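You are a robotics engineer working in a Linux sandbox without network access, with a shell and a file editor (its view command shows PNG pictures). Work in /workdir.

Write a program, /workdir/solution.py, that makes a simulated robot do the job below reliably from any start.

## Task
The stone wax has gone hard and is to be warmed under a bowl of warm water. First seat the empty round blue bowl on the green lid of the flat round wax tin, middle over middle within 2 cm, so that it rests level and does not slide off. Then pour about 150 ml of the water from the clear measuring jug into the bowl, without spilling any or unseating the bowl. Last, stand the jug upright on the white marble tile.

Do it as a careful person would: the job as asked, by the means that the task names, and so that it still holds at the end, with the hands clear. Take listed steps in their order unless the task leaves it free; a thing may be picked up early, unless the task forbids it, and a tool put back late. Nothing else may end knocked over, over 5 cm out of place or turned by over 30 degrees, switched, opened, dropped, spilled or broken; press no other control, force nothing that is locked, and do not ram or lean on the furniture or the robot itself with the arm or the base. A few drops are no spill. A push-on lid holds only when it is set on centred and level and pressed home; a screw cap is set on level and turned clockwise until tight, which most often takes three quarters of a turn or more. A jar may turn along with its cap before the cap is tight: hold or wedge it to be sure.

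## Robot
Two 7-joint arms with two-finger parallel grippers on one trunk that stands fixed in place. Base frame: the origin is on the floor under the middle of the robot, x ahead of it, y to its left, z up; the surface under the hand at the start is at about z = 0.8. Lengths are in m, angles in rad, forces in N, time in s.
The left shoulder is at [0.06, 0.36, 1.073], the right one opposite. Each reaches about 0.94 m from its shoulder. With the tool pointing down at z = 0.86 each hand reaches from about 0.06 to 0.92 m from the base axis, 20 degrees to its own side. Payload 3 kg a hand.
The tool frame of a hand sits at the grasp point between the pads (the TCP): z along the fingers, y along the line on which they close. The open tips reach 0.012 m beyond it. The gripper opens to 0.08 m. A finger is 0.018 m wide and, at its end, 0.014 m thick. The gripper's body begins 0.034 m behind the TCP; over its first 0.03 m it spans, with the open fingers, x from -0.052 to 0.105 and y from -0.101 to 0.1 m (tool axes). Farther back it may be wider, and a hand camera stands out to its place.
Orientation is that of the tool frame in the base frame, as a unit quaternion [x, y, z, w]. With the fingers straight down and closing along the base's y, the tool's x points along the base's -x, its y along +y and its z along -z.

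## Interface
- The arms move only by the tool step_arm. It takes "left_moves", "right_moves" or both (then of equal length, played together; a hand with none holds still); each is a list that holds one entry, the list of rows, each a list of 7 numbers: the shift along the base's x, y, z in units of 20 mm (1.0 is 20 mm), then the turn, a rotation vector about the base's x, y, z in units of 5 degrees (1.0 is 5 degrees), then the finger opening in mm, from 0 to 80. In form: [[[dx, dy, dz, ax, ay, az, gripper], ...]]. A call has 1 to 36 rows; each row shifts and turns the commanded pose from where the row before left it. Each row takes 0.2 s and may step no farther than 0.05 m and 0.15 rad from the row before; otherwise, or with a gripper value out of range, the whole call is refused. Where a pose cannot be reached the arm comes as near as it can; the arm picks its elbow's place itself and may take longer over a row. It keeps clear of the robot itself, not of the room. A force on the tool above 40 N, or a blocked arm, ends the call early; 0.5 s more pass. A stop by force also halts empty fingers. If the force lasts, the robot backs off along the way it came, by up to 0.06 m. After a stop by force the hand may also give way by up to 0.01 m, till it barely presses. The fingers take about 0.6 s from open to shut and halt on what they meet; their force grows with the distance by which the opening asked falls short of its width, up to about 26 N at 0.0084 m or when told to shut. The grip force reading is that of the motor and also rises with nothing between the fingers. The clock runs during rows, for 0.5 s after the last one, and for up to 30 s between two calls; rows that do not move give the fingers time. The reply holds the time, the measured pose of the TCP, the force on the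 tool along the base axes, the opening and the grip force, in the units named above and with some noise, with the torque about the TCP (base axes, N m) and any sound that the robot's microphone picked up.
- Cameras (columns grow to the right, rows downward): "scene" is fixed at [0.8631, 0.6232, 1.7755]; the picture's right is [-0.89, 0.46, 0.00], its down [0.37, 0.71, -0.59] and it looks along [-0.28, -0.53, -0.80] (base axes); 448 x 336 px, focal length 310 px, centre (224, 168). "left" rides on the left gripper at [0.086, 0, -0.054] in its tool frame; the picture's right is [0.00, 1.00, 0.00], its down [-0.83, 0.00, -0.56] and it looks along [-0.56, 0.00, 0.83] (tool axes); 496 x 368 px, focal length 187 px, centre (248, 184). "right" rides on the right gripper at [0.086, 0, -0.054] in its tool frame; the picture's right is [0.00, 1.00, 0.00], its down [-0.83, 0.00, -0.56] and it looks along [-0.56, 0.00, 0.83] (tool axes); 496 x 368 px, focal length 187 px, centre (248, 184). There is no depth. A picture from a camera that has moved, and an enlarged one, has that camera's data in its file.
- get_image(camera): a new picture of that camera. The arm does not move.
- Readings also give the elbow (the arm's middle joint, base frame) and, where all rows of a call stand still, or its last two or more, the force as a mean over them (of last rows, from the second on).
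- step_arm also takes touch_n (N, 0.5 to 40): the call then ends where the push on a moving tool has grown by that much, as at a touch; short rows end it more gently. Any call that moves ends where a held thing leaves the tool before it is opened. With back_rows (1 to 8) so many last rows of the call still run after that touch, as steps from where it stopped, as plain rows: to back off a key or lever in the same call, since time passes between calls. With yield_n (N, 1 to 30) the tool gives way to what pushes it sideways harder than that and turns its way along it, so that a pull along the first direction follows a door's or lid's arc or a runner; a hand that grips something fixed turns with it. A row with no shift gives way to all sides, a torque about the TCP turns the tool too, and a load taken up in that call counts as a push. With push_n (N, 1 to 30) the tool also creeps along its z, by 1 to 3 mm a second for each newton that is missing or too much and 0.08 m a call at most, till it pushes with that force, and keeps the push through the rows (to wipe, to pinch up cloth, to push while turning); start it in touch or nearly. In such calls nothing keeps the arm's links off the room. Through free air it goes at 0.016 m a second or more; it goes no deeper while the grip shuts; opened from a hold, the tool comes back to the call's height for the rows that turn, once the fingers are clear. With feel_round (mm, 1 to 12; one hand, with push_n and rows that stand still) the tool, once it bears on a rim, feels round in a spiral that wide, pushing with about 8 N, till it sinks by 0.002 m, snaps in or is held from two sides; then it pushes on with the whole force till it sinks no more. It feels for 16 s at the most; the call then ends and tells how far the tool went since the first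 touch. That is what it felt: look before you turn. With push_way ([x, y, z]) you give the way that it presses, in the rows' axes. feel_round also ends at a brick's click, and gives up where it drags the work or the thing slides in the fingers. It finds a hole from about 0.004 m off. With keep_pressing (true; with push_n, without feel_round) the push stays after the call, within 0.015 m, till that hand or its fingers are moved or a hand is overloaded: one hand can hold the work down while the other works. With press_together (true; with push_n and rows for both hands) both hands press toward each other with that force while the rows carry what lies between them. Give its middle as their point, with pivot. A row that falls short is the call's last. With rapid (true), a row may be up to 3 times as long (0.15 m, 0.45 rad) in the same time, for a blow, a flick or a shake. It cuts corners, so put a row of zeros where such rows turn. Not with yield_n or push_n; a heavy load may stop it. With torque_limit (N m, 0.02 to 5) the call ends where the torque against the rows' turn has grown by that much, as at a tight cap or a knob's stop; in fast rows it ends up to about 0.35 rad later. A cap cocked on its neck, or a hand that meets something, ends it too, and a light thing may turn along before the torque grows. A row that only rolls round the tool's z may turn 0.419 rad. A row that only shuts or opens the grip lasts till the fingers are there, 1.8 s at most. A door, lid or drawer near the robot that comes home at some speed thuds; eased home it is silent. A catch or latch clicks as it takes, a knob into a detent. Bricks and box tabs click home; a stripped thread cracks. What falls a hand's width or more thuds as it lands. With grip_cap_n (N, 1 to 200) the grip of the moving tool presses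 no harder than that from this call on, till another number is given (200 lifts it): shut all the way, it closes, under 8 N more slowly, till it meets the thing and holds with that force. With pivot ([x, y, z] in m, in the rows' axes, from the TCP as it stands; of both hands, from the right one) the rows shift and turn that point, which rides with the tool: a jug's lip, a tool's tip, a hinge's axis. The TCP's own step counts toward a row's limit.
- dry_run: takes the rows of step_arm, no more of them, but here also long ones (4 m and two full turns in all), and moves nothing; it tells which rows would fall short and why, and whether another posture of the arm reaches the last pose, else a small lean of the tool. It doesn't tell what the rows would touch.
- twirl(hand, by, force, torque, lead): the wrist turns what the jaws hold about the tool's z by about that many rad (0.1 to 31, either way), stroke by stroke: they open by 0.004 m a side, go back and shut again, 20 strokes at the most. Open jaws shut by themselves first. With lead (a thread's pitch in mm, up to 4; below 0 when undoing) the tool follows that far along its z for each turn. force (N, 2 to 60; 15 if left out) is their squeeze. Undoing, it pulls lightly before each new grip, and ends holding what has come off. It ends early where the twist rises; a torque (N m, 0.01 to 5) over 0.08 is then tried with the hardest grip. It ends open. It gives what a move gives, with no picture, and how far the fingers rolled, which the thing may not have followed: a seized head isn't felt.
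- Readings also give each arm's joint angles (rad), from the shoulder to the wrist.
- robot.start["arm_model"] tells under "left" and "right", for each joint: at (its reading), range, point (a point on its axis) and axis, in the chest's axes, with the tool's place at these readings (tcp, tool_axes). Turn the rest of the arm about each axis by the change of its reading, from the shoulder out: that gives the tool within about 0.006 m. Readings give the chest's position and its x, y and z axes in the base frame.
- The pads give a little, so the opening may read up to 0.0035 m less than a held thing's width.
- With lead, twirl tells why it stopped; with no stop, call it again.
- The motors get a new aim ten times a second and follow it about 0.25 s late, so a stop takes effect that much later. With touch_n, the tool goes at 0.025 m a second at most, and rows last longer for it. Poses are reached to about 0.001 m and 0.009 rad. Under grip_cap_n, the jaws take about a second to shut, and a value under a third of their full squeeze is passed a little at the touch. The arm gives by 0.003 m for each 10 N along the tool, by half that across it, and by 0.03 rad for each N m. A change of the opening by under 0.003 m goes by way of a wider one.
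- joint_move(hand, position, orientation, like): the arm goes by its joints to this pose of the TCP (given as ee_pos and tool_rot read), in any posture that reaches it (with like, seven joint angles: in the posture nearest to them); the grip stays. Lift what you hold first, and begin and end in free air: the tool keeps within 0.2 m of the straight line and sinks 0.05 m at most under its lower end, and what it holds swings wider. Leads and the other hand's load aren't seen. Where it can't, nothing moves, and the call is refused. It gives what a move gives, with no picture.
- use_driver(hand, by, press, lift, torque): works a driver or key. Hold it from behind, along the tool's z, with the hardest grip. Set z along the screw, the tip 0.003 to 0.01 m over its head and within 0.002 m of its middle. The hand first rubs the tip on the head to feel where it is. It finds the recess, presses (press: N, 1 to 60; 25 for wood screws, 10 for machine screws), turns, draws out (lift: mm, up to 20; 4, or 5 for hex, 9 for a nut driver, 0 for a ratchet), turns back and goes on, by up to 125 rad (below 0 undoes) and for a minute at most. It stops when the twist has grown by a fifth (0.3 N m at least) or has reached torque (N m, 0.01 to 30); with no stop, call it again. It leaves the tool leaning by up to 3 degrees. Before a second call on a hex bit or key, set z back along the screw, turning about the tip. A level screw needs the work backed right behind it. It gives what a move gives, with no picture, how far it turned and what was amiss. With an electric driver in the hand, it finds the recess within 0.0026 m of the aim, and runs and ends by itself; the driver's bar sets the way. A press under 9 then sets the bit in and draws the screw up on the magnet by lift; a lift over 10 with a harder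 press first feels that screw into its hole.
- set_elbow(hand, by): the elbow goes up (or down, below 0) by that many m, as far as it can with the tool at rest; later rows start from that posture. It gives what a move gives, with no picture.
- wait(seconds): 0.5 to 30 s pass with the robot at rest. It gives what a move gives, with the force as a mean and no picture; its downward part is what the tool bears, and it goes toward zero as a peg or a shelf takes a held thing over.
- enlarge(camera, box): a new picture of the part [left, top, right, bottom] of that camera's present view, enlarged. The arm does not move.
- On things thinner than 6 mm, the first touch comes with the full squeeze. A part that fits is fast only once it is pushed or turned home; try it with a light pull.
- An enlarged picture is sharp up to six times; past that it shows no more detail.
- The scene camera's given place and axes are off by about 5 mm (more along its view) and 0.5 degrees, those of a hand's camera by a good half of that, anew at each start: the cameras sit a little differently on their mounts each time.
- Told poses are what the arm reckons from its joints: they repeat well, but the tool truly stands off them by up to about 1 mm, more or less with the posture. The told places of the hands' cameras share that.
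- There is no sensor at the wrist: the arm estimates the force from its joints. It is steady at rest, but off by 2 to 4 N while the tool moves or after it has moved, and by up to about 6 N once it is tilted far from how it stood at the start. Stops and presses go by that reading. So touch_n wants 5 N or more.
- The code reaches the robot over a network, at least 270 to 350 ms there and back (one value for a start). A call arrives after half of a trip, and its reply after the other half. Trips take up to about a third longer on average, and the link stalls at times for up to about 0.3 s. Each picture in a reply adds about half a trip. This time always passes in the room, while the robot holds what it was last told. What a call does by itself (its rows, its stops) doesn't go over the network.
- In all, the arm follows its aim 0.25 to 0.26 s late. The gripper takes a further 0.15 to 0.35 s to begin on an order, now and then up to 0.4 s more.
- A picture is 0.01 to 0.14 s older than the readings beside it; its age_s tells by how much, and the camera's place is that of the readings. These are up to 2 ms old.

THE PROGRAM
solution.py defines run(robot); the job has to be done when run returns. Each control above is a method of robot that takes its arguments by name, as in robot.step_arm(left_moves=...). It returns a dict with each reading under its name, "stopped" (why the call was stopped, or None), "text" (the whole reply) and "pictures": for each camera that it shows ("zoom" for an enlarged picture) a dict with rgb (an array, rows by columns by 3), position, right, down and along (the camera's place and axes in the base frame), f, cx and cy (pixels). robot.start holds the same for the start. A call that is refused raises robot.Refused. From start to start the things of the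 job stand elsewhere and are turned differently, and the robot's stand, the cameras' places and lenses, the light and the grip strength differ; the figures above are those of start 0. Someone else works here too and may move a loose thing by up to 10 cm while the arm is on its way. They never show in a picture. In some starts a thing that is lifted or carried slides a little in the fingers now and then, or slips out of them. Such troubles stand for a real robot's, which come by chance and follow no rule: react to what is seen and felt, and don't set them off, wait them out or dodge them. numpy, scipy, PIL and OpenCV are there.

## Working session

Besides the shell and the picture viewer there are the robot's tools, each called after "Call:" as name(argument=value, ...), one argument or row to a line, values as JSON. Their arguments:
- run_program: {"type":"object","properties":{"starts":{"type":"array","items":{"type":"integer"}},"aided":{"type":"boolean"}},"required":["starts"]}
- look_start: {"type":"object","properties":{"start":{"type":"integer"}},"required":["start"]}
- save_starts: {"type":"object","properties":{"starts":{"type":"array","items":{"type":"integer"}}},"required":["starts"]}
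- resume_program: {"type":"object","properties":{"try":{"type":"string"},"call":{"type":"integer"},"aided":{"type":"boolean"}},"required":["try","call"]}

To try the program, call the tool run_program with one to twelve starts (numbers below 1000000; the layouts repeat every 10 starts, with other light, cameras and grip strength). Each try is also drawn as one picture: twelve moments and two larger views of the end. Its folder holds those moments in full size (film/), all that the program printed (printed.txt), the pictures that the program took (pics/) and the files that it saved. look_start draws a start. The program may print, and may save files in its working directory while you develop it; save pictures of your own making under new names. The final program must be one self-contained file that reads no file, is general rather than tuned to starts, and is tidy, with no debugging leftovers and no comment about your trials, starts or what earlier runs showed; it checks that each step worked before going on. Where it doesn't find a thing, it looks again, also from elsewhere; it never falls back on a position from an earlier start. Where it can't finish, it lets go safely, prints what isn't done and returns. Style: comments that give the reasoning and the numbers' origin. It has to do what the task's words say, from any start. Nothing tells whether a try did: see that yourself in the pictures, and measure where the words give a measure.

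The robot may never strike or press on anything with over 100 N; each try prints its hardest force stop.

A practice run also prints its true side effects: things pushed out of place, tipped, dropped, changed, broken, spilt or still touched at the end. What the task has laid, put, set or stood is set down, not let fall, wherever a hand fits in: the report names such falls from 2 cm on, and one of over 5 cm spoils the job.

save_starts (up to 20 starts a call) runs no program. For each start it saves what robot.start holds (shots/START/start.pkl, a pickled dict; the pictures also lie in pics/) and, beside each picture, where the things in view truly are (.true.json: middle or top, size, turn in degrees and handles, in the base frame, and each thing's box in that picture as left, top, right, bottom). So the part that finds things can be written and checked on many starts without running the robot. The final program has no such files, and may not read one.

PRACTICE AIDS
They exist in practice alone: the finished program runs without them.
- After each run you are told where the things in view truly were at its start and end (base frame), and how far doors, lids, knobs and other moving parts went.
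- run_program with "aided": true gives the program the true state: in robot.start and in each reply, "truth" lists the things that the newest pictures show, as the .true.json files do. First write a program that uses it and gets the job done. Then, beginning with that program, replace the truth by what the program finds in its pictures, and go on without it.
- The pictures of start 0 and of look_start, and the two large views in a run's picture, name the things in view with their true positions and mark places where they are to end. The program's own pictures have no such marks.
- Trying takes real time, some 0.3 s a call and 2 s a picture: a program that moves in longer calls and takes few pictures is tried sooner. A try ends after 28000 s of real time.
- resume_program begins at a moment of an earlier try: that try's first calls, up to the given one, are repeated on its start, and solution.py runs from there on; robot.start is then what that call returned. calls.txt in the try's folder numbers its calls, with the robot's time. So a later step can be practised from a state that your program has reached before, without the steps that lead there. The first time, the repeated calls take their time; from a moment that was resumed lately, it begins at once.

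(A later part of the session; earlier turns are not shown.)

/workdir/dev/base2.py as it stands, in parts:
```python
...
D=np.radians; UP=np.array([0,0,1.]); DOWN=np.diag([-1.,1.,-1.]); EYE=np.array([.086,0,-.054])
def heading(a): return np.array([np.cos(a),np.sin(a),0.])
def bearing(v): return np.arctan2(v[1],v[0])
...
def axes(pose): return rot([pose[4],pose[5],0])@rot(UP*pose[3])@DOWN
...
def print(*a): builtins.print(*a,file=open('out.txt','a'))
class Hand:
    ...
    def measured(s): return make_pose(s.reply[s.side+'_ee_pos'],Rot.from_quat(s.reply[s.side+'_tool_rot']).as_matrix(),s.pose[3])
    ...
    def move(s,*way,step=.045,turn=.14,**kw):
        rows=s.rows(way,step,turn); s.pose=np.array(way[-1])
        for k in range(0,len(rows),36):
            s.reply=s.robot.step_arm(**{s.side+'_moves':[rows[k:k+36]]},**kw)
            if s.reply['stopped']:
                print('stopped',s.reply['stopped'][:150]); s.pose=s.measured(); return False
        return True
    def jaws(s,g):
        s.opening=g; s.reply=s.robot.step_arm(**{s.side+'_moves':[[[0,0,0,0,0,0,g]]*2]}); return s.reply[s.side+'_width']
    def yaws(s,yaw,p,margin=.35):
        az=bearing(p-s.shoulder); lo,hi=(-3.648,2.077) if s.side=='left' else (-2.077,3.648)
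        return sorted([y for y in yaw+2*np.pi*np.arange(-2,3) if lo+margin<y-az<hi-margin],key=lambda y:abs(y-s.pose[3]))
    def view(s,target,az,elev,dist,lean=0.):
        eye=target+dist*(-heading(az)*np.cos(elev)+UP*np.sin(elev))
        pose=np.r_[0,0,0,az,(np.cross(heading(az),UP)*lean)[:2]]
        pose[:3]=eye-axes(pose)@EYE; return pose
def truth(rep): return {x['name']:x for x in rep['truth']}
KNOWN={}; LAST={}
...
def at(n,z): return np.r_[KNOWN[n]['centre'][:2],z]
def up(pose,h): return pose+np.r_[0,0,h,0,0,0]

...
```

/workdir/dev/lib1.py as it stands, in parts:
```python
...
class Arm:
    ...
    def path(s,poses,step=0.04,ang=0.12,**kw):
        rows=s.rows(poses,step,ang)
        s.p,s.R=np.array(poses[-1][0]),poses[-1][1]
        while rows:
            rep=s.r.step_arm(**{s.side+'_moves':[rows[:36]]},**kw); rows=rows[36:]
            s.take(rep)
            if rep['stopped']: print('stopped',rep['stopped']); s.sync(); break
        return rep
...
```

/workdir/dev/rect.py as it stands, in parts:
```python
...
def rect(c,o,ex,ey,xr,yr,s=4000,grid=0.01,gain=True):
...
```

```bash
cd /workdir; cat runs/010*/out.txt runs/011*/out.txt | cut -c1-120
```

```text
start 63.5 [ 0.457 -0.564  0.94  -1.084] rel [ 0. 62. 43.] tilt 1 w 0.0482 23.0 -5.7
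wait 69.0 [ 0.458 -0.564  0.939 -1.084] rel [ 1. 62. 43.] tilt 1 w 0.0482 22.2 -4.8
low 71.7 [ 0.476 -0.539  0.94  -1.085] rel [-0. 57. 60.] tilt 8 w 0.049 22.9 -2.2
low 73.2 [ 0.494 -0.516  0.94  -1.087] rel [-0. 56. 60.] tilt 8 w 0.049 22.7 -1.2
low 74.8 [ 0.512 -0.492  0.94  -1.079] rel [-0. 56. 60.] tilt 8 w 0.049 22.9 -3.4
low 76.5 [ 0.531 -0.469  0.94  -1.079] rel [ 0. 56. 60.] tilt 8 w 0.049 22.9 -2.5
low 78.0 [ 0.549 -0.445  0.939 -1.078] rel [-0. 56. 59.] tilt 7 w 0.049 22.7 -1.4
low 79.7 [ 0.568 -0.422  0.939 -1.079] rel [ 0. 57. 59.] tilt 7 w 0.049 22.9 -1.4
low 81.3 [ 0.586 -0.398  0.939 -1.082] rel [ 0. 56. 59.] tilt 7 w 0.049 22.7 -1.6
low 82.9 [ 0.604 -0.374  0.939 -1.082] rel [ 0. 57. 59.] tilt 7 w 0.049 22.8 -2.2
up 84.3 [ 0.604 -0.375  0.96  -1.082] rel [ 0. 57. 60.] tilt 8 w 0.049 22.9 -3.6
up 85.8 [ 0.604 -0.374  0.98  -1.082] rel [-0. 57. 59.] tilt 8 w 0.049 22.6 -3.2
up 87.4 [ 0.604 -0.374  1.    -1.082] rel [-0. 56. 59.] tilt 8 w 0.049 22.5 -2.4
up 88.8 [ 0.605 -0.374  1.02  -1.082] rel [ 1. 56. 59.] tilt 8 w 0.049 22.4 -3.6
up 90.2 [ 0.605 -0.374  1.04  -1.082] rel [ 1. 56. 59.] tilt 8 w 0.049 22.8 -3.3
up 91.6 [ 0.604 -0.375  1.06  -1.082] rel [ 0. 57. 59.] tilt 8 w 0.049 22.7 -4.1
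high 93.2 [ 0.592 -0.391  1.06  -0.938] rel [ 0. 56. 59.] tilt 7 w 0.049 23.0 -3.2
high 94.8 [ 0.58  -0.406  1.06  -0.786] rel [-0. 60. 62.] tilt 4 w 0.0475 19.5 -2.1
high 96.4 [ 0.568 -0.422  1.06  -0.639] rel [-0. 60. 61.] tilt 4 w 0.0475 19.6 -3.3
high 98.0 [ 0.557 -0.439  1.06  -0.491] rel [-0. 60. 62.] tilt 4 w 0.0475 19.3 -2.5
high 99.6 [ 0.545 -0.455  1.06  -0.338] rel [-0. 60. 62.] tilt 4 w 0.0475 19.6 -3.5
high 101.1 [ 0.532 -0.471  1.06  -0.184] rel [-0. 60. 62.] tilt 4 w 0.0475 19.2 -3.6
end 101.1 [ 0.532 -0.471  1.06  -0.184] rel [-0. 60. 62.] tilt 4 w 0.0475 19.2 -3.6
start 81.2 [ 0.677 -0.471  0.94   1.243] rel [-0. 63. 42.] tilt 0 w 0.0484 34.6 -5.2
wait 86.6 [ 0.677 -0.471  0.94   1.243] rel [ 0. 63. 42.] tilt 0 w 0.0484 34.9 -5.0
low 88.0 [ 0.674 -0.441  0.94   1.243] rel [-0. 63. 43.] tilt 0 w 0.0484 34.9 -3.1
low 89.4 [ 0.671 -0.41   0.94   1.243] rel [-0. 63. 43.] tilt 0 w 0.0484 34.7 -4.1
low 91.4 [ 0.668 -0.38   0.943  1.24 ] rel [ 5. 43. 70.] tilt 1 w 0.0049 35.0 3.6
low 92.8 [ 0.665 -0.352  0.942  1.247] rel [ 5. 43. 70.] tilt 0 w 0.0047 35.1 3.0
low 94.2 [ 0.661 -0.321  0.943  1.244] rel [ 6. 42. 70.] tilt 0 w 0.0047 35.2 4.3
low 95.6 [ 0.658 -0.291  0.943  1.244] rel [ 5. 42. 70.] tilt 0 w 0.0047 35.2 4.7
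low 97.0 [ 0.655 -0.261  0.942  1.244] rel [ 5. 42. 70.] tilt 0 w 0.0047 34.8 3.4
low 98.5 [ 0.652 -0.231  0.942  1.245] rel [ 6. 42. 70.] tilt 0 w 0.0047 35.1 5.5
up 99.9 [ 0.653 -0.231  0.96   1.24 ] rel [ 6. 39. 72.] tilt 4 w 0.0044 34.7 -5.0
up 101.3 [ 0.652 -0.231  0.98   1.24 ] rel [ 6. 39. 73.] tilt 4 w 0.0044 35.2 -4.6
up 102.7 [ 0.653 -0.231  1.     1.24 ] rel [ 6. 39. 72.] tilt 4 w 0.0044 35.0 -5.6
up 104.1 [ 0.653 -0.231  1.02   1.24 ] rel [ 6. 39. 72.] tilt 4 w 0.0044 35.3 -5.3
up 105.5 [ 0.653 -0.231  1.04   1.24 ] rel [ 6. 39. 73.] tilt 4 w 0.0044 34.8 -3.5
up 106.9 [ 0.653 -0.231  1.06   1.24 ] rel [ 6. 38. 72.] tilt 4 w 0.0044 35.0 -5.0
high 108.3 [ 0.655 -0.251  1.061  1.089] rel [ 6. 38. 73.] tilt 4 w 0.0044 35.0 -3.1
high 110.0 [ 0.657 -0.27   1.06   0.947] rel [ 6. 38. 73.] tilt 4 w 0.0044 35.5 -3.5
high 111.5 [ 0.659 -0.29   1.06   0.793] rel [ 7. 39. 72.] tilt 4 w 0.0044 34.4 -4.4
high 113.2 [ 0.661 -0.31   1.061  0.641] rel [ 6. 39. 73.] tilt 4 w 0.0044 34.3 -3.5
high 114.8 [ 0.663 -0.331  1.06   0.495] rel [ 6. 39. 72.] tilt 4 w 0.0044 34.9 -4.2
high 116.4 [ 0.664 -0.351  1.06   0.338] rel [ 6. 39. 72.] tilt 4 w 0.0044 34.7 -2.9
end 116.4 [ 0.664 -0.351  1.06   0.338] rel [ 6. 39. 72.] tilt 4 w 0.0044 34.7 -2.9
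```

```bash
cd /workdir; cat dev/base2.py > solution.py; cat >> solution.py <<'E'
def run(robot):
    L=Hand(robot,'left'); A=Hand(robot,'right'); S=[]
    A.opening=20
    A.move(np.array([.6,-.05,1.05,np.pi/2,0,0]),step=.03,turn=.1)
    L.move(L.view(np.array([.6,-.05,1.06]),D(-90),D(5),.24,D(55)),step=.03,turn=.1)
    for g in (20,0):
        A.jaws(g); r=robot.get_image(camera='left'); c=r['pictures']['left']; tgt=A.measured()[:3]+UP*.015
        d=tgt-c['position']; z=d@c['along']; u=c['cx']+c['f']*(d@c['right'])/z; v=c['cy']+c['f']*(d@c['down'])/z; h=.045*c['f']/z
        S.append((robot.enlarge(camera='left',box=[int(u-1.35*h),int(v-h),int(u+1.35*h),int(v+h)])['pictures']['zoom'],A.measured()))
    pickle.dump(S,open('s.pkl','wb'))
E
```

```text
(no output)
```

Call:
run_program(
  starts=[0],
  aided=true,
)

```text
start 0: the program ran to its end; ended at 15 s after 8 calls; force stops 0; side effects: none; picture: runs/012_start0/film.png
truly, at the start (base frame, m): water bowl middle [0.681, 0.431, 0.84], turned 85.0 degrees; wax tin lid middle [0.653, 0.05, 0.825], turned -90.0 degrees; measuring jug middle [0.617, -0.45, 0.872], turned -19.0 degrees; marble floor tile middle [0.821, -0.174, 0.804], turned 153.0 degrees
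truly, at the end (base frame, m): water bowl middle [0.681, 0.431, 0.84], turned 85.0 degrees; wax tin lid middle [0.653, 0.05, 0.825], turned -90.0 degrees; measuring jug middle [0.617, -0.45, 0.872], turned -19.0 degrees; marble floor tile middle [0.821, -0.174, 0.804], turned 153.0 degrees; stone wax tin middle [0.653, 0.05, 0.814], turned -90.0 degrees; wipe on the roll middle [1.003, 0.091, 0.908], its own corners [[1.05, 0.07, 0.801], [1.052, 0.071, 1.012], [1.012, 0.142, 1.015], [1.016, 0.143, 0.803]], 3% lying open
truly, parts that move: right bench drawer slides from 0 (shut) to 360 (open) mm: 0 at the start, 0 to 0 on the way, 0 at the end
```

```bash
cd /workdir; cat runs/012*/out.txt; cat > dev/t1.py <<'E'
import sys,glob; sys.path.insert(0,'dev')
from rect import *
S=pickle.load(open(glob.glob('runs/012*/s.pkl')[0],'rb'))
cv2.imwrite('dev/m.png',np.hstack([rect(c,p[:3]+[0,.009,0],[1,0,0],[0,0,1],(-.045,.045),(-.02,.05),s=7000,grid=.005) for c,p in S]))
E
python3 dev/t1.py
```

```text
cat: 'runs/012*/out.txt': No such file or directory
```

View /workdir/dev/m.png

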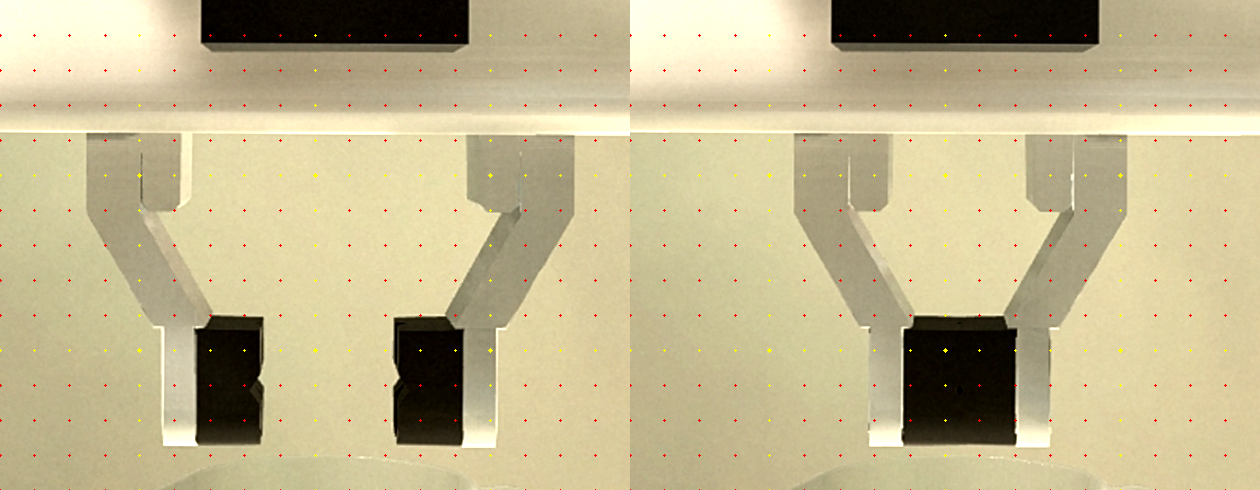

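```bash
cd /workdir; cat dev/base2.py > solution.py; cat >> solution.py <<'E'
def run(robot):
    L=Hand(robot,'left'); A=Hand(robot,'right'); KNOWN.update(truth(robot.start))
    def see(H):
        r=robot.get_image(camera=H.side); KNOWN.update(truth(r))
    def relp(H,n):
        KNOWN.update(truth(H.reply)); T=KNOWN[n]; m=H.measured()
        return axes(m).T@(np.array(T['centre'])-m[:3])*1000,T['tilt'],T['foot_top_z'][0]
    def trial(H,n,grip,goal,total):
        done=0
        for attempt in range(3):
            g=grip(); H.opening=30
            H.move(up(g,.12),step=.025,turn=.1); see(H); g=grip(); H.move(up(g,.07),g,step=.015); H.jaws(0); see(H)
            r0=relp(H,n)[0]; t0=H.reply['clock']; dist=0; print(n,'grip',H.reply[H.side+'_gripper_force'],r0.round(0))
            a=up(g,.045); d=goal-a[:3]; d[2]=0; d=d/np.linalg.norm(d)*.04
            way=[up(g,.02),a]+[a+np.r_[d*k,0,0,0] for k in [1,2,3,4,3,2,1,0]*4]
            lost=False
            for w in way:
                dist+=np.linalg.norm((w-H.pose)[:3]); c=H.reply['clock']; H.move(w,step=.01); r,tilt,foot=relp(H,n)
                if np.linalg.norm(r-r0)>1.8 or H.reply['stopped']: print('  t %.1f dt %.1f d %.2f'%(H.reply['clock']-t0,H.reply['clock']-c,dist),(r-r0).round(0),'tilt',tilt,'foot',foot,'w',H.reply[H.side+'_width'])
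                r0=r
                if H.reply[H.side+'_width']<.001: lost=True; break
                if dist+done>total: break
            done+=min(dist,total/2)
            if not lost: H.move(up(H.pose,-.06),step=.004,touch_n=6)
            H.jaws(30); H.move(up(H.pose,.12),step=.02); see(H)
            if not lost or KNOWN[n]['tilt']>10: return
    def bg():
        b=at('water bowl',.8); yaw=bearing(b-L.shoulder)+np.pi/2; e=heading(yaw+np.pi/2)
        return np.r_[b+e*.0865+UP*(.081-.027),yaw,(np.cross(UP,e)*D(14))[:2]]
    def jg():
        j=at('measuring jug',.8); h=D(KNOWN['measuring jug']['yaw']); ax=j-.0125*heading(h); h+=D(28)
        _,yaw=min((abs(y),y) for s in (1,-1) for y in A.yaws(h-s*np.pi/2,ax))
        return np.r_[ax+heading(h)*.055+UP*.114,yaw,0,0]
    b=at('water bowl',.8); trial(L,'water bowl',bg,np.array([.66,.5 if b[1]<.35 else .2,0]),.6)
    L.move(np.array([.5,.36,1.15,0,0,0]),step=.025)
    j=at('measuring jug',.8); trial(A,'measuring jug',jg,np.array([.62,-.6 if j[1]>-.36 else -.2,0]),1.2)
E
sed -i '/^import builtins/d' solution.py; sed -i 's/^def print.*/import builtins\ndef print(*a):\n    if "changed by as much" not in str(a): builtins.print(*a,file=open("out.txt","a"))/' solution.py
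```

```text
(no output)
```

Call:
run_program(
  starts=[30,32,35,36,43,49,51,52],
  aided=true,
)

```text
start 30: the program ran to its end; ended at 121 s after 66 calls; force stops 0; side effects: none; picture: runs/013_start30/film.png
truly, at the start (base frame, m): water bowl middle [0.681, 0.431, 0.84], turned 85.0 degrees; wax tin lid middle [0.653, 0.05, 0.825], turned -90.0 degrees; measuring jug middle [0.617, -0.45, 0.872], turned -19.0 degrees; marble floor tile middle [0.821, -0.174, 0.804], turned 153.0 degrees
truly, at the end (base frame, m): water bowl middle [0.701, 0.358, 0.84], turned 88.0 degrees; wax tin lid middle [0.653, 0.05, 0.825], turned -90.0 degrees; measuring jug middle [0.605, -0.332, 0.872], turned -24.0 degrees; marble floor tile middle [0.821, -0.174, 0.804], turned 153.0 degrees; stone wax tin middle [0.653, 0.05, 0.814], turned -90.0 degrees

start 32: the program ran to its end; ended at 128 s after 75 calls; force stops 0; side effects: none; picture: runs/013_start32/film.png
truly, at the start (base frame, m): water bowl middle [0.751, 0.366, 0.84], turned 124.0 degrees; wax tin lid middle [0.707, 0.0, 0.825], turned -90.0 degrees; measuring jug middle [0.616, -0.327, 0.872], turned -81.0 degrees; marble floor tile middle [0.89, -0.389, 0.804], turned -31.0 degrees; stone wax tin middle [0.707, 0.0, 0.814], turned -90.0 degrees
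truly, at the end (base frame, m): water bowl middle [0.742, 0.173, 0.84], turned 107.0 degrees; wax tin lid middle [0.707, 0.0, 0.825], turned -90.0 degrees; measuring jug middle [0.607, -0.451, 0.872], turned -82.0 degrees; marble floor tile middle [0.89, -0.389, 0.804], turned -31.0 degrees; funnel middle [0.9, -0.75, 0.862], turned -30.0 degrees
truly, parts that move: left bench drawer slides from 0 (shut) to 360 (open) mm: 0 at the start, 0 to 0 on the way, 0 at the end

start 35: the program ran to its end; ended at 127 s after 75 calls; force stops 0; side effects: none; picture: runs/013_start35/film.png
truly, at the start (base frame, m): water bowl middle [0.551, 0.305, 0.84], turned 170.0 degrees; wax tin lid middle [0.65, -0.131, 0.825], turned -90.0 degrees; measuring jug middle [0.512, -0.534, 0.872], turned -152.0 degrees; marble floor tile middle [0.845, -0.502, 0.804], turned -77.0 degrees; stone wax tin middle [0.65, -0.131, 0.814], turned -90.0 degrees; wipe on the roll middle [0.953, 0.041, 0.908], its own corners [[1.0, 0.02, 0.801], [1.002, 0.021, 1.012], [0.962, 0.092, 1.015], [0.966, 0.092, 0.803]], 3% lying open; started roll of wipes middle [0.97, 0.05, 0.91], turned -90.0 degrees; wipe on the roll middle [0.979, 0.074, 0.906], its own corners [[0.913, 0.078, 0.8], [0.91, 0.101, 1.011], [1.002, 0.022, 1.012], [1.001, 0.02, 0.801]], 5% lying open
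truly, at the end (base frame, m): water bowl middle [0.634, 0.305, 0.84], turned 176.0 degrees; wax tin lid middle [0.65, -0.131, 0.825], turned -90.0 degrees; measuring jug middle [0.547, -0.424, 0.872], turned -158.0 degrees; marble floor tile middle [0.845, -0.502, 0.804], turned -77.0 degrees; stone wax tin middle [0.65, -0.131, 0.814], turned -90.0 degrees; funnel middle [0.8, -0.75, 0.862], turned -30.0 degrees

start 36: the program ran to its end; ended at 117 s after 66 calls; force stops 0; side effects: none; picture: runs/013_start36/film.png
truly, at the start (base frame, m): water bowl middle [0.693, 0.369, 0.84], turned 35.0 degrees; wax tin lid middle [0.732, 0.0, 0.825], turned -90.0 degrees; measuring jug middle [0.605, -0.484, 0.872], turned -71.0 degrees; marble floor tile middle [0.936, -0.199, 0.804], turned 68.0 degrees; stone wax tin middle [0.732, 0.0, 0.814], turned -90.0 degrees
truly, at the end (base frame, m): water bowl middle [0.714, 0.299, 0.84], turned 39.0 degrees; wax tin lid middle [0.732, 0.0, 0.825], turned -90.0 degrees; measuring jug middle [0.602, -0.369, 0.872], turned -77.0 degrees; marble floor tile middle [0.936, -0.199, 0.804], turned 68.0 degrees; funnel middle [0.8, -0.75, 0.862], turned -30.0 degrees

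start 43: the program ran to its end; ended at 122 s after 66 calls; force stops 0; side effects: none; picture: runs/013_start43/film.png
truly, at the start (base frame, m): water bowl middle [0.828, 0.35, 0.84], turned -124.0 degrees; wax tin lid middle [0.7, -0.048, 0.825], turned -90.0 degrees; measuring jug middle [0.565, -0.452, 0.872], turned -28.0 degrees; marble floor tile middle [0.928, -0.322, 0.804], turned 163.0 degrees; stone wax tin middle [0.7, -0.048, 0.814], turned -90.0 degrees
truly, at the end (base frame, m): water bowl middle [0.797, 0.29, 0.84], turned -116.0 degrees; wax tin lid middle [0.7, -0.048, 0.825], turned -90.0 degrees; measuring jug middle [0.576, -0.334, 0.872], turned -30.0 degrees; marble floor tile middle [0.928, -0.322, 0.804], turned 163.0 degrees
truly, parts that move: left bench drawer slides from 0 (shut) to 360 (open) mm: 0 at the start, 0 to 0 on the way, 0 at the end; right bench drawer slides from 0 (shut) to 360 (open) mm: 0 at the start, 0 to 0 on the way, 0 at the end

start 49: the program ran to its end; ended at 134 s after 75 calls; force stops 0; side effects: none; picture: runs/013_start49/film.png
truly, at the start (base frame, m): water bowl middle [0.79, 0.457, 0.84], turned 165.0 degrees; wax tin lid middle [0.695, 0.0, 0.825], turned -90.0 degrees; measuring jug middle [0.611, -0.17, 0.872], turned 95.0 degrees; marble floor tile middle [0.887, -0.172, 0.804], turned 152.0 degrees; stone wax tin middle [0.695, 0.0, 0.814], turned -90.0 degrees
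truly, at the end (base frame, m): water bowl middle [0.726, 0.422, 0.84], turned 154.0 degrees; wax tin lid middle [0.695, 0.0, 0.825], turned -90.0 degrees; measuring jug middle [0.618, -0.284, 0.872], turned 96.0 degrees; marble floor tile middle [0.887, -0.172, 0.804], turned 152.0 degrees; stone wax tin middle [0.695, 0.0, 0.814], turned -90.0 degrees
truly, parts that move: left bench drawer slides from 0 (shut) to 360 (open) mm: 0 at the start, 0 to 0 on the way, 0 at the end

start 51: the program ran to its end; ended at 134 s after 75 calls; force stops 0; side effects: none; picture: runs/013_start51/film.png
truly, at the start (base frame, m): water bowl middle [0.656, 0.454, 0.84], turned 10.0 degrees; wax tin lid middle [0.65, 0.124, 0.825], turned -90.0 degrees; measuring jug middle [0.515, -0.345, 0.872], turned -42.0 degrees; marble floor tile middle [0.825, -0.367, 0.804], turned 99.0 degrees; stone wax tin middle [0.65, 0.124, 0.814], turned -90.0 degrees
truly, at the end (base frame, m): water bowl middle [0.709, 0.455, 0.84], turned 4.0 degrees; wax tin lid middle [0.65, 0.124, 0.825], turned -90.0 degrees; measuring jug middle [0.551, -0.466, 0.872], turned -46.0 degrees; marble floor tile middle [0.825, -0.367, 0.804], turned 99.0 degrees; funnel middle [0.8, -0.75, 0.862], turned -30.0 degrees; stone wax tin middle [0.65, 0.124, 0.814], turned -90.0 degrees

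start 52: the program ran to its end; ended at 118 s after 66 calls; force stops 0; side effects: none; picture: runs/013_start52/film.png
truly, at the start (base frame, m): water bowl middle [0.751, 0.366, 0.84], turned 124.0 degrees; wax tin lid middle [0.707, 0.0, 0.825], turned -90.0 degrees; measuring jug middle [0.616, -0.327, 0.872], turned -81.0 degrees; marble floor tile middle [0.89, -0.389, 0.804], turned -31.0 degrees; stone wax tin middle [0.707, 0.0, 0.814], turned -90.0 degrees
truly, at the end (base frame, m): water bowl middle [0.747, 0.281, 0.84], turned 121.0 degrees; wax tin lid middle [0.707, 0.0, 0.825], turned -90.0 degrees; measuring jug middle [0.606, -0.451, 0.872], turned -83.0 degrees; marble floor tile middle [0.89, -0.389, 0.804], turned -31.0 degrees; funnel middle [0.9, -0.75, 0.862], turned -30.0 degrees
truly, parts that move: left bench drawer slides from 0 (shut) to 360 (open) mm: 0 at the start, 0 to 0 on the way, 0 at the end; right bench drawer slides from 0 (shut) to 360 (open) mm: 0 at the start, 0 to 0 on the way, 0 at the end
```

```bash
cd /workdir; for d in runs/013*; do echo $d; cut -c1-90 $d/out.txt; done
```

```text
runs/013_start30
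water bowl grip 35.4 [ -3. -78.  36.]
  t 1.8 dt 1.8 d 0.02 [-1.  0.  2.] tilt 2 foot 0.812 w 0.0044
measuring jug grip 34.6 [ -6. -42.  43.]
  t 1.9 dt 1.9 d 0.02 [0. 2. 2.] tilt 4 foot 0.81 w 0.0042
  t 12.2 dt 1.8 d 0.25 [-2.  0.  1.] tilt 4 foot 0.833 w 0.0034
runs/013_start32
water bowl grip 22.9 [ 77. -63.   2.]
  t 1.9 dt 1.9 d 0.02 [32. -9. 51.] tilt 0 foot 0.8 w 0.0
water bowl grip 31.1 [  4. -78.  34.]
  t 1.8 dt 1.8 d 0.02 [0. 0. 2.] tilt 2 foot 0.813 w 0.0027
measuring jug grip 31.2 [ 6. 42. 42.]
  t 1.9 dt 1.9 d 0.02 [-0. -2.  2.] tilt 5 foot 0.809 w 0.0042
runs/013_start35
water bowl grip 17.9 [  70. -128.   46.]
  t 1.9 dt 1.9 d 0.02 [-0.  4. 19.] tilt 0 foot 0.8 w 0.0
water bowl grip 23.1 [ -5. -78.  34.]
measuring jug grip 23.1 [ 6. 42. 42.]
  t 2.0 dt 2.0 d 0.02 [-0. -2.  3.] tilt 4 foot 0.811 w 0.0043
  t 23.8 dt 1.7 d 0.53 [0. 0. 2.] tilt 4 foot 0.834 w 0.004
  t 39.1 dt 1.6 d 0.89 [0. 1. 2.] tilt 4 foot 0.832 w 0.0032
runs/013_start36
water bowl grip 39.3 [ -6. -77.  35.]
measuring jug grip 38.9 [ 5. 41. 42.]
  t 1.8 dt 1.8 d 0.02 [ 1. -1.  1.] tilt 4 foot 0.809 w 0.0037
runs/013_start43
water bowl grip 21.5 [ -9. -78.  34.]
  t 2.1 dt 2.1 d 0.02 [-1.  1.  2.] tilt 2 foot 0.813 w 0.0027
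  t 5.5 dt 1.8 d 0.09 [-1.  2. 34.] tilt 3 foot 0.804 w 0.0027
measuring jug grip 21.2 [ -6. -43.  42.]
  t 2.0 dt 2.0 d 0.02 [-1.  3.  3.] tilt 5 foot 0.808 w 0.0045
runs/013_start49
water bowl grip 15.1 [-57. -16.   7.]
  t 2.0 dt 2.0 d 0.02 [-3.  1. 31.] tilt 0 foot 0.8 w 0.0
water bowl grip 21.9 [  5. -77.  35.]
measuring jug grip 22.0 [ -5. -42.  42.]
  t 2.0 dt 2.0 d 0.02 [-0.  3.  3.] tilt 4 foot 0.809 w 0.0044
runs/013_start51
water bowl grip 29.2 [ -79. -132.   47.]
  t 1.9 dt 1.9 d 0.02 [ 0.  4. 19.] tilt 0 foot 0.8 w 0.0
water bowl grip 37.9 [  9. -77.  35.]
measuring jug grip 38.3 [ 6. 41. 44.]
  t 1.9 dt 1.9 d 0.02 [-0. -2.  2.] tilt 5 foot 0.808 w 0.0042
runs/013_start52
water bowl grip 35.6 [  5. -78.  34.]
measuring jug grip 35.1 [ 5. 42. 43.]
  t 1.9 dt 1.9 d 0.02 [ 1. -2.  2.] tilt 4 foot 0.809 w 0.0041
```

```bash
cd /workdir; ls; ls dev runs; cat dev/collect.py
```

```text
dev
pics
runs
shots
solution.py
start0
dev:
base2.py
brief.py
collect.py
lib0.py
lib1.py
m.png
mont.py
ov0.png
ov1.png
ov2.png
ov3.png
ov4.png
overview.py
rect.py
showlog.py
t1.py
vol.py

runs:
002_start0
003_start9
004_start0
005_start0
006_start0
007_start21
007_start23
007_start29
008_start21
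008_start23
008_start29
009_start30
009_start32
009_start34
009_start35
009_start36
009_start37
009_start38
009_start41
009_start43
009_start45
009_start48
009_start49
010_start35
011_start30
012_start0
013_start30
013_start32
013_start35
013_start36
013_start43
013_start49
013_start51
013_start52
import numpy as np, pickle, cv2
from scipy.spatial.transform import Rotation as Rot
np.set_printoptions(precision=4,suppress=True)
D=np.radians; UP=np.array([0,0,1.]); DOWN=np.diag([-1.,1.,-1.]); EYE=np.array([.086,0,-.054])
def heading(a): return np.array([np.cos(a),np.sin(a),0.])
def bearing(v): return np.arctan2(v[1],v[0])
def rot(v): return Rot.from_rotvec(v).as_matrix()
def axes(pose): return rot([pose[4],pose[5],0])@rot(UP*pose[3])@DOWN
def make_pose(p,R,near):
    w=np.cross(-UP,R[:,2]); s=np.linalg.norm(w); lean=w/max(s,1e-9)*np.arctan2(s,-R[2,2])
    yaw=bearing((rot(-lean)@R@DOWN)[:,0])
    return np.r_[p,near+(yaw-near+np.pi)%(2*np.pi)-np.pi,lean[:2]]
LOG=[]
import builtins
def print(*a): builtins.print(*a,file=open('out.txt','a'))
class Hand:
    def __init__(s,robot,side):
        s.robot=robot; s.side=side; s.sign=1 if side=='left' else -1; s.shoulder=np.array([.06,.36*s.sign,1.073])
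        s.reply=robot.start; s.opening=80; s.pose=np.zeros(6); s.pose=s.measured()
    def measured(s): return make_pose(s.reply[s.side+'_ee_pos'],Rot.from_quat(s.reply[s.side+'_tool_rot']).as_matrix(),s.pose[3])
    def rows(s,way,step,turn):
        rows=[]; a=s.pose
        for b in way:
            n=int(max(1,np.ceil(np.linalg.norm((b-a)[:3])/step),np.ceil((abs(b[3]-a[3])+np.linalg.norm((b-a)[4:]))/turn)))
            ps=np.linspace(a,b,n+1)
            for p,q in zip(ps,ps[1:]):
                rows.append([*map(float,np.r_[(q-p)[:3]/.02,np.degrees(Rot.from_matrix(axes(q)@axes(p).T).as_rotvec())/5]),s.opening])
            a=b
        return rows
    def can(s,way):
        t=s.robot.dry_run(**{s.side+'_moves':[s.rows(way,.5,1.)]})['text']
        if 'every row' not in t: print('dry',t)
        return 'every row is in reach' in t
    def move(s,*way,step=.045,turn=.14,**kw):
        rows=s.rows(way,step,turn); s.pose=np.array(way[-1])
        for k in range(0,len(rows),36):
            s.reply=s.robot.step_arm(**{s.side+'_moves':[rows[k:k+36]]},**kw)
            if s.reply['stopped']:
                print('stopped',s.reply['stopped'][:150]); s.pose=s.measured(); return False
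        return True
    def jaws(s,g):
        s.opening=g; s.reply=s.robot.step_arm(**{s.side+'_moves':[[[0,0,0,0,0,0,g]]*2]}); return s.reply[s.side+'_width']
    def yaws(s,yaw,p,margin=.35):
        az=bearing(p-s.shoulder); lo,hi=(-3.648,2.077) if s.side=='left' else (-2.077,3.648)
        return sorted([y for y in yaw+2*np.pi*np.arange(-2,3) if lo+margin<y-az<hi-margin],key=lambda y:abs(y-s.pose[3]))
    def view(s,target,az,elev,dist,lean=0.):
        eye=target+dist*(-heading(az)*np.cos(elev)+UP*np.sin(elev))
        pose=np.r_[0,0,0,az,(np.cross(heading(az),UP)*lean)[:2]]
        pose[:3]=eye-axes(pose)@EYE; return pose
def truth(rep): return {x['name']:x for x in rep['truth']}
KNOWN={}; LAST={}
def snap(robot,cam,tag,tgt=None,half=.1):
    r=robot.get_image(camera=cam); c=r['pictures'][cam]; T=truth(r); KNOWN.update(T)
    r={**LAST['L'].reply,**{k:v for k,v in LAST['A'].reply.items() if k.startswith('right')}}
    e=dict(tag=tag,cam=cam,pic=c,truth=dict(KNOWN),rep={k:v for k,v in r.items() if k not in('pictures','truth','text')})
    if tgt is not None:
        d=tgt-c['position']; z=d@c['along']; u=c['cx']+c['f']*(d@c['right'])/z; v=c['cy']+c['f']*(d@c['down'])/z; h=half*c['f']/z
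        box=[int(max(0,u-h*1.35)),int(max(0,v-h)),int(min(c['rgb'].shape[1],u+h*1.35)),int(min(c['rgb'].shape[0],v+h))]
        e['zoom']=robot.enlarge(camera=cam,box=box)['pictures']['zoom']
    LOG.append(e); pickle.dump(LOG,open('log.pkl','wb'))
    print(tag,' | '.join(f"{n.split()[-1]} {KNOWN[n]['centre']} {KNOWN[n]['yaw']:.0f} t{KNOWN[n]['tilt']}" for n in ('water bowl','wax tin lid','measuring jug','marble floor tile') if n in KNOWN),r['left_width'],r['right_width'])
def at(n,z): return np.r_[KNOWN[n]['centre'][:2],z]
def up(pose,h): return pose+np.r_[0,0,h,0,0,0]
def run(robot):
    L=Hand(robot,'left'); A=Hand(robot,'right'); KNOWN.update(truth(robot.start)); LAST.update(L=L,A=A)
    L.move(np.array([.56,.28,1.22,0,0,0])); A.move(np.array([.56,-.28,1.22,0,0,0]))
    snap(robot,'left','surveyL'); snap(robot,'right','surveyR')
    j=at('measuring jug',.9)
    A.move(A.view(j,bearing(j-A.shoulder),D(80),.27,D(-15))); snap(robot,'right','jugtop',j,.115)
    # bowl
    def bowl_grip(b,yaw):
        e=heading(yaw+np.pi/2)
        return np.r_[b+e*.089+UP*(.081-.02),yaw,(np.cross(UP,e)*D(14))[:2]]
    for attempt in range(3):
        for k in range(3):
            b=at('water bowl',.8); g=bowl_grip(b,bearing(b-L.shoulder)+np.pi/2)
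            pre=g-np.r_[axes(g)[:,2]*.09,0,0,0]
            L.move(up(pre,.08),pre); snap(robot,'left','bowlpre')
            if np.linalg.norm(at('water bowl',.8)-b)<.005: break
        L.opening=50; L.move(g,touch_n=8); print('w',L.jaws(0))
        ok=L.move(up(g,.05),step=.012); snap(robot,'left','bowllift')
        if L.reply['left_width']>.0015:
            t=at('wax tin lid',.831)
            A.move(A.view(t,D(25),D(36),.33,D(15))); snap(robot,'right','tin',t,.08)
            yaw=bearing(t-L.shoulder)+np.pi/2; side=b-t; side[2]=0; side/=np.linalg.norm(side)
            ok=L.move(bowl_grip(t+side*.11+UP*.02,yaw),step=.025); snap(robot,'right','tinnear',t,.13)
            t=at('wax tin lid',.831)
            ok=ok and L.move(bowl_grip(t+UP*.02,yaw),step=.025); snap(robot,'right','tinunder',t+UP*.04,.1); snap(robot,'left','bowlheld')
            if ok and L.reply['left_width']>.0015: break
        L.jaws(80); L.move(up(L.pose,.12)); snap(robot,'left','bowllost')
    L.move(up(L.pose,-.035),step=.003,touch_n=5); L.jaws(40)
    L.move(L.pose-np.r_[axes(L.pose)[:,2]*.09,0,0,0],step=.02); snap(robot,'left','bowlafter')
    L.move(np.array([.5,.36,1.15,0,0,0])); snap(robot,'right','seated',t+UP*.04,.1)
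    A.move(up(A.pose,.12))
    def jug_grip(ax,h,s,yaw): return np.r_[ax+heading(h)*.075+UP*.115,yaw,0,0]
    for attempt in range(3):
        for k in range(3):
            j=at('measuring jug',.9)
            A.move(A.view(j,bearing(j-A.shoulder),D(80),.27,D(-15))); snap(robot,'right','jugtop',j,.115)
            j=at('measuring jug',.8); h=D(KNOWN['measuring jug']['yaw']); ax=j-.0125*heading(h)
            opts=[(abs(y-A.pose[3]),s,y) for s in (1,-1) for y in A.yaws(h-s*np.pi/2,ax)]
            _,s,yaw=min(opts); g=jug_grip(ax,h,s,yaw); A.can([up(g,.16),g])
            A.move(up(g,.16),up(g,.11)); snap(robot,'right','jugpre',j+UP*.09,.115)
            if np.linalg.norm(at('measuring jug',.8)-j)<.005: break
        A.opening=68; A.move(up(g,.05)); A.move(g,touch_n=8); print('w',A.jaws(0)); snap(robot,'right','jugshut')
        ok=A.move(up(g,.025),step=.01); snap(robot,'right','juglift')
        if ok and A.reply['right_width']>.03:
            t=at('marble floor tile',.809); h2=bearing(A.shoulder-t); yaw2=A.yaws(h2-s*np.pi/2,t)[0]
            g2=jug_grip(t,h2,s,yaw2)
            while np.linalg.norm((g2-np.r_[A.shoulder,0,0,0])[:2])>.79: g2[:3]+=heading(h2)*.005
            mid=np.r_[.55,-.35,1.06,yaw2,0,0]
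            way=[up(g,.14),mid,up(g2,.03)]; A.can(way)
            ok=A.move(way[0],way[1],step=.025,turn=.1); snap(robot,'right','jugheld'); snap(robot,'scene','jugheld',t,.2)
            ok=ok and A.move(way[2],step=.025); snap(robot,'right','jugover')
            if ok and A.reply['right_width']>.03: break
        A.jaws(80); A.move(up(A.pose,.15)); snap(robot,'right','juglost')
    A.move(up(A.pose,-.05),step=.003,touch_n=5); print(A.pose); A.jaws(68); A.move(up(A.pose,.11),step=.02); snap(robot,'right','jugafter')
```

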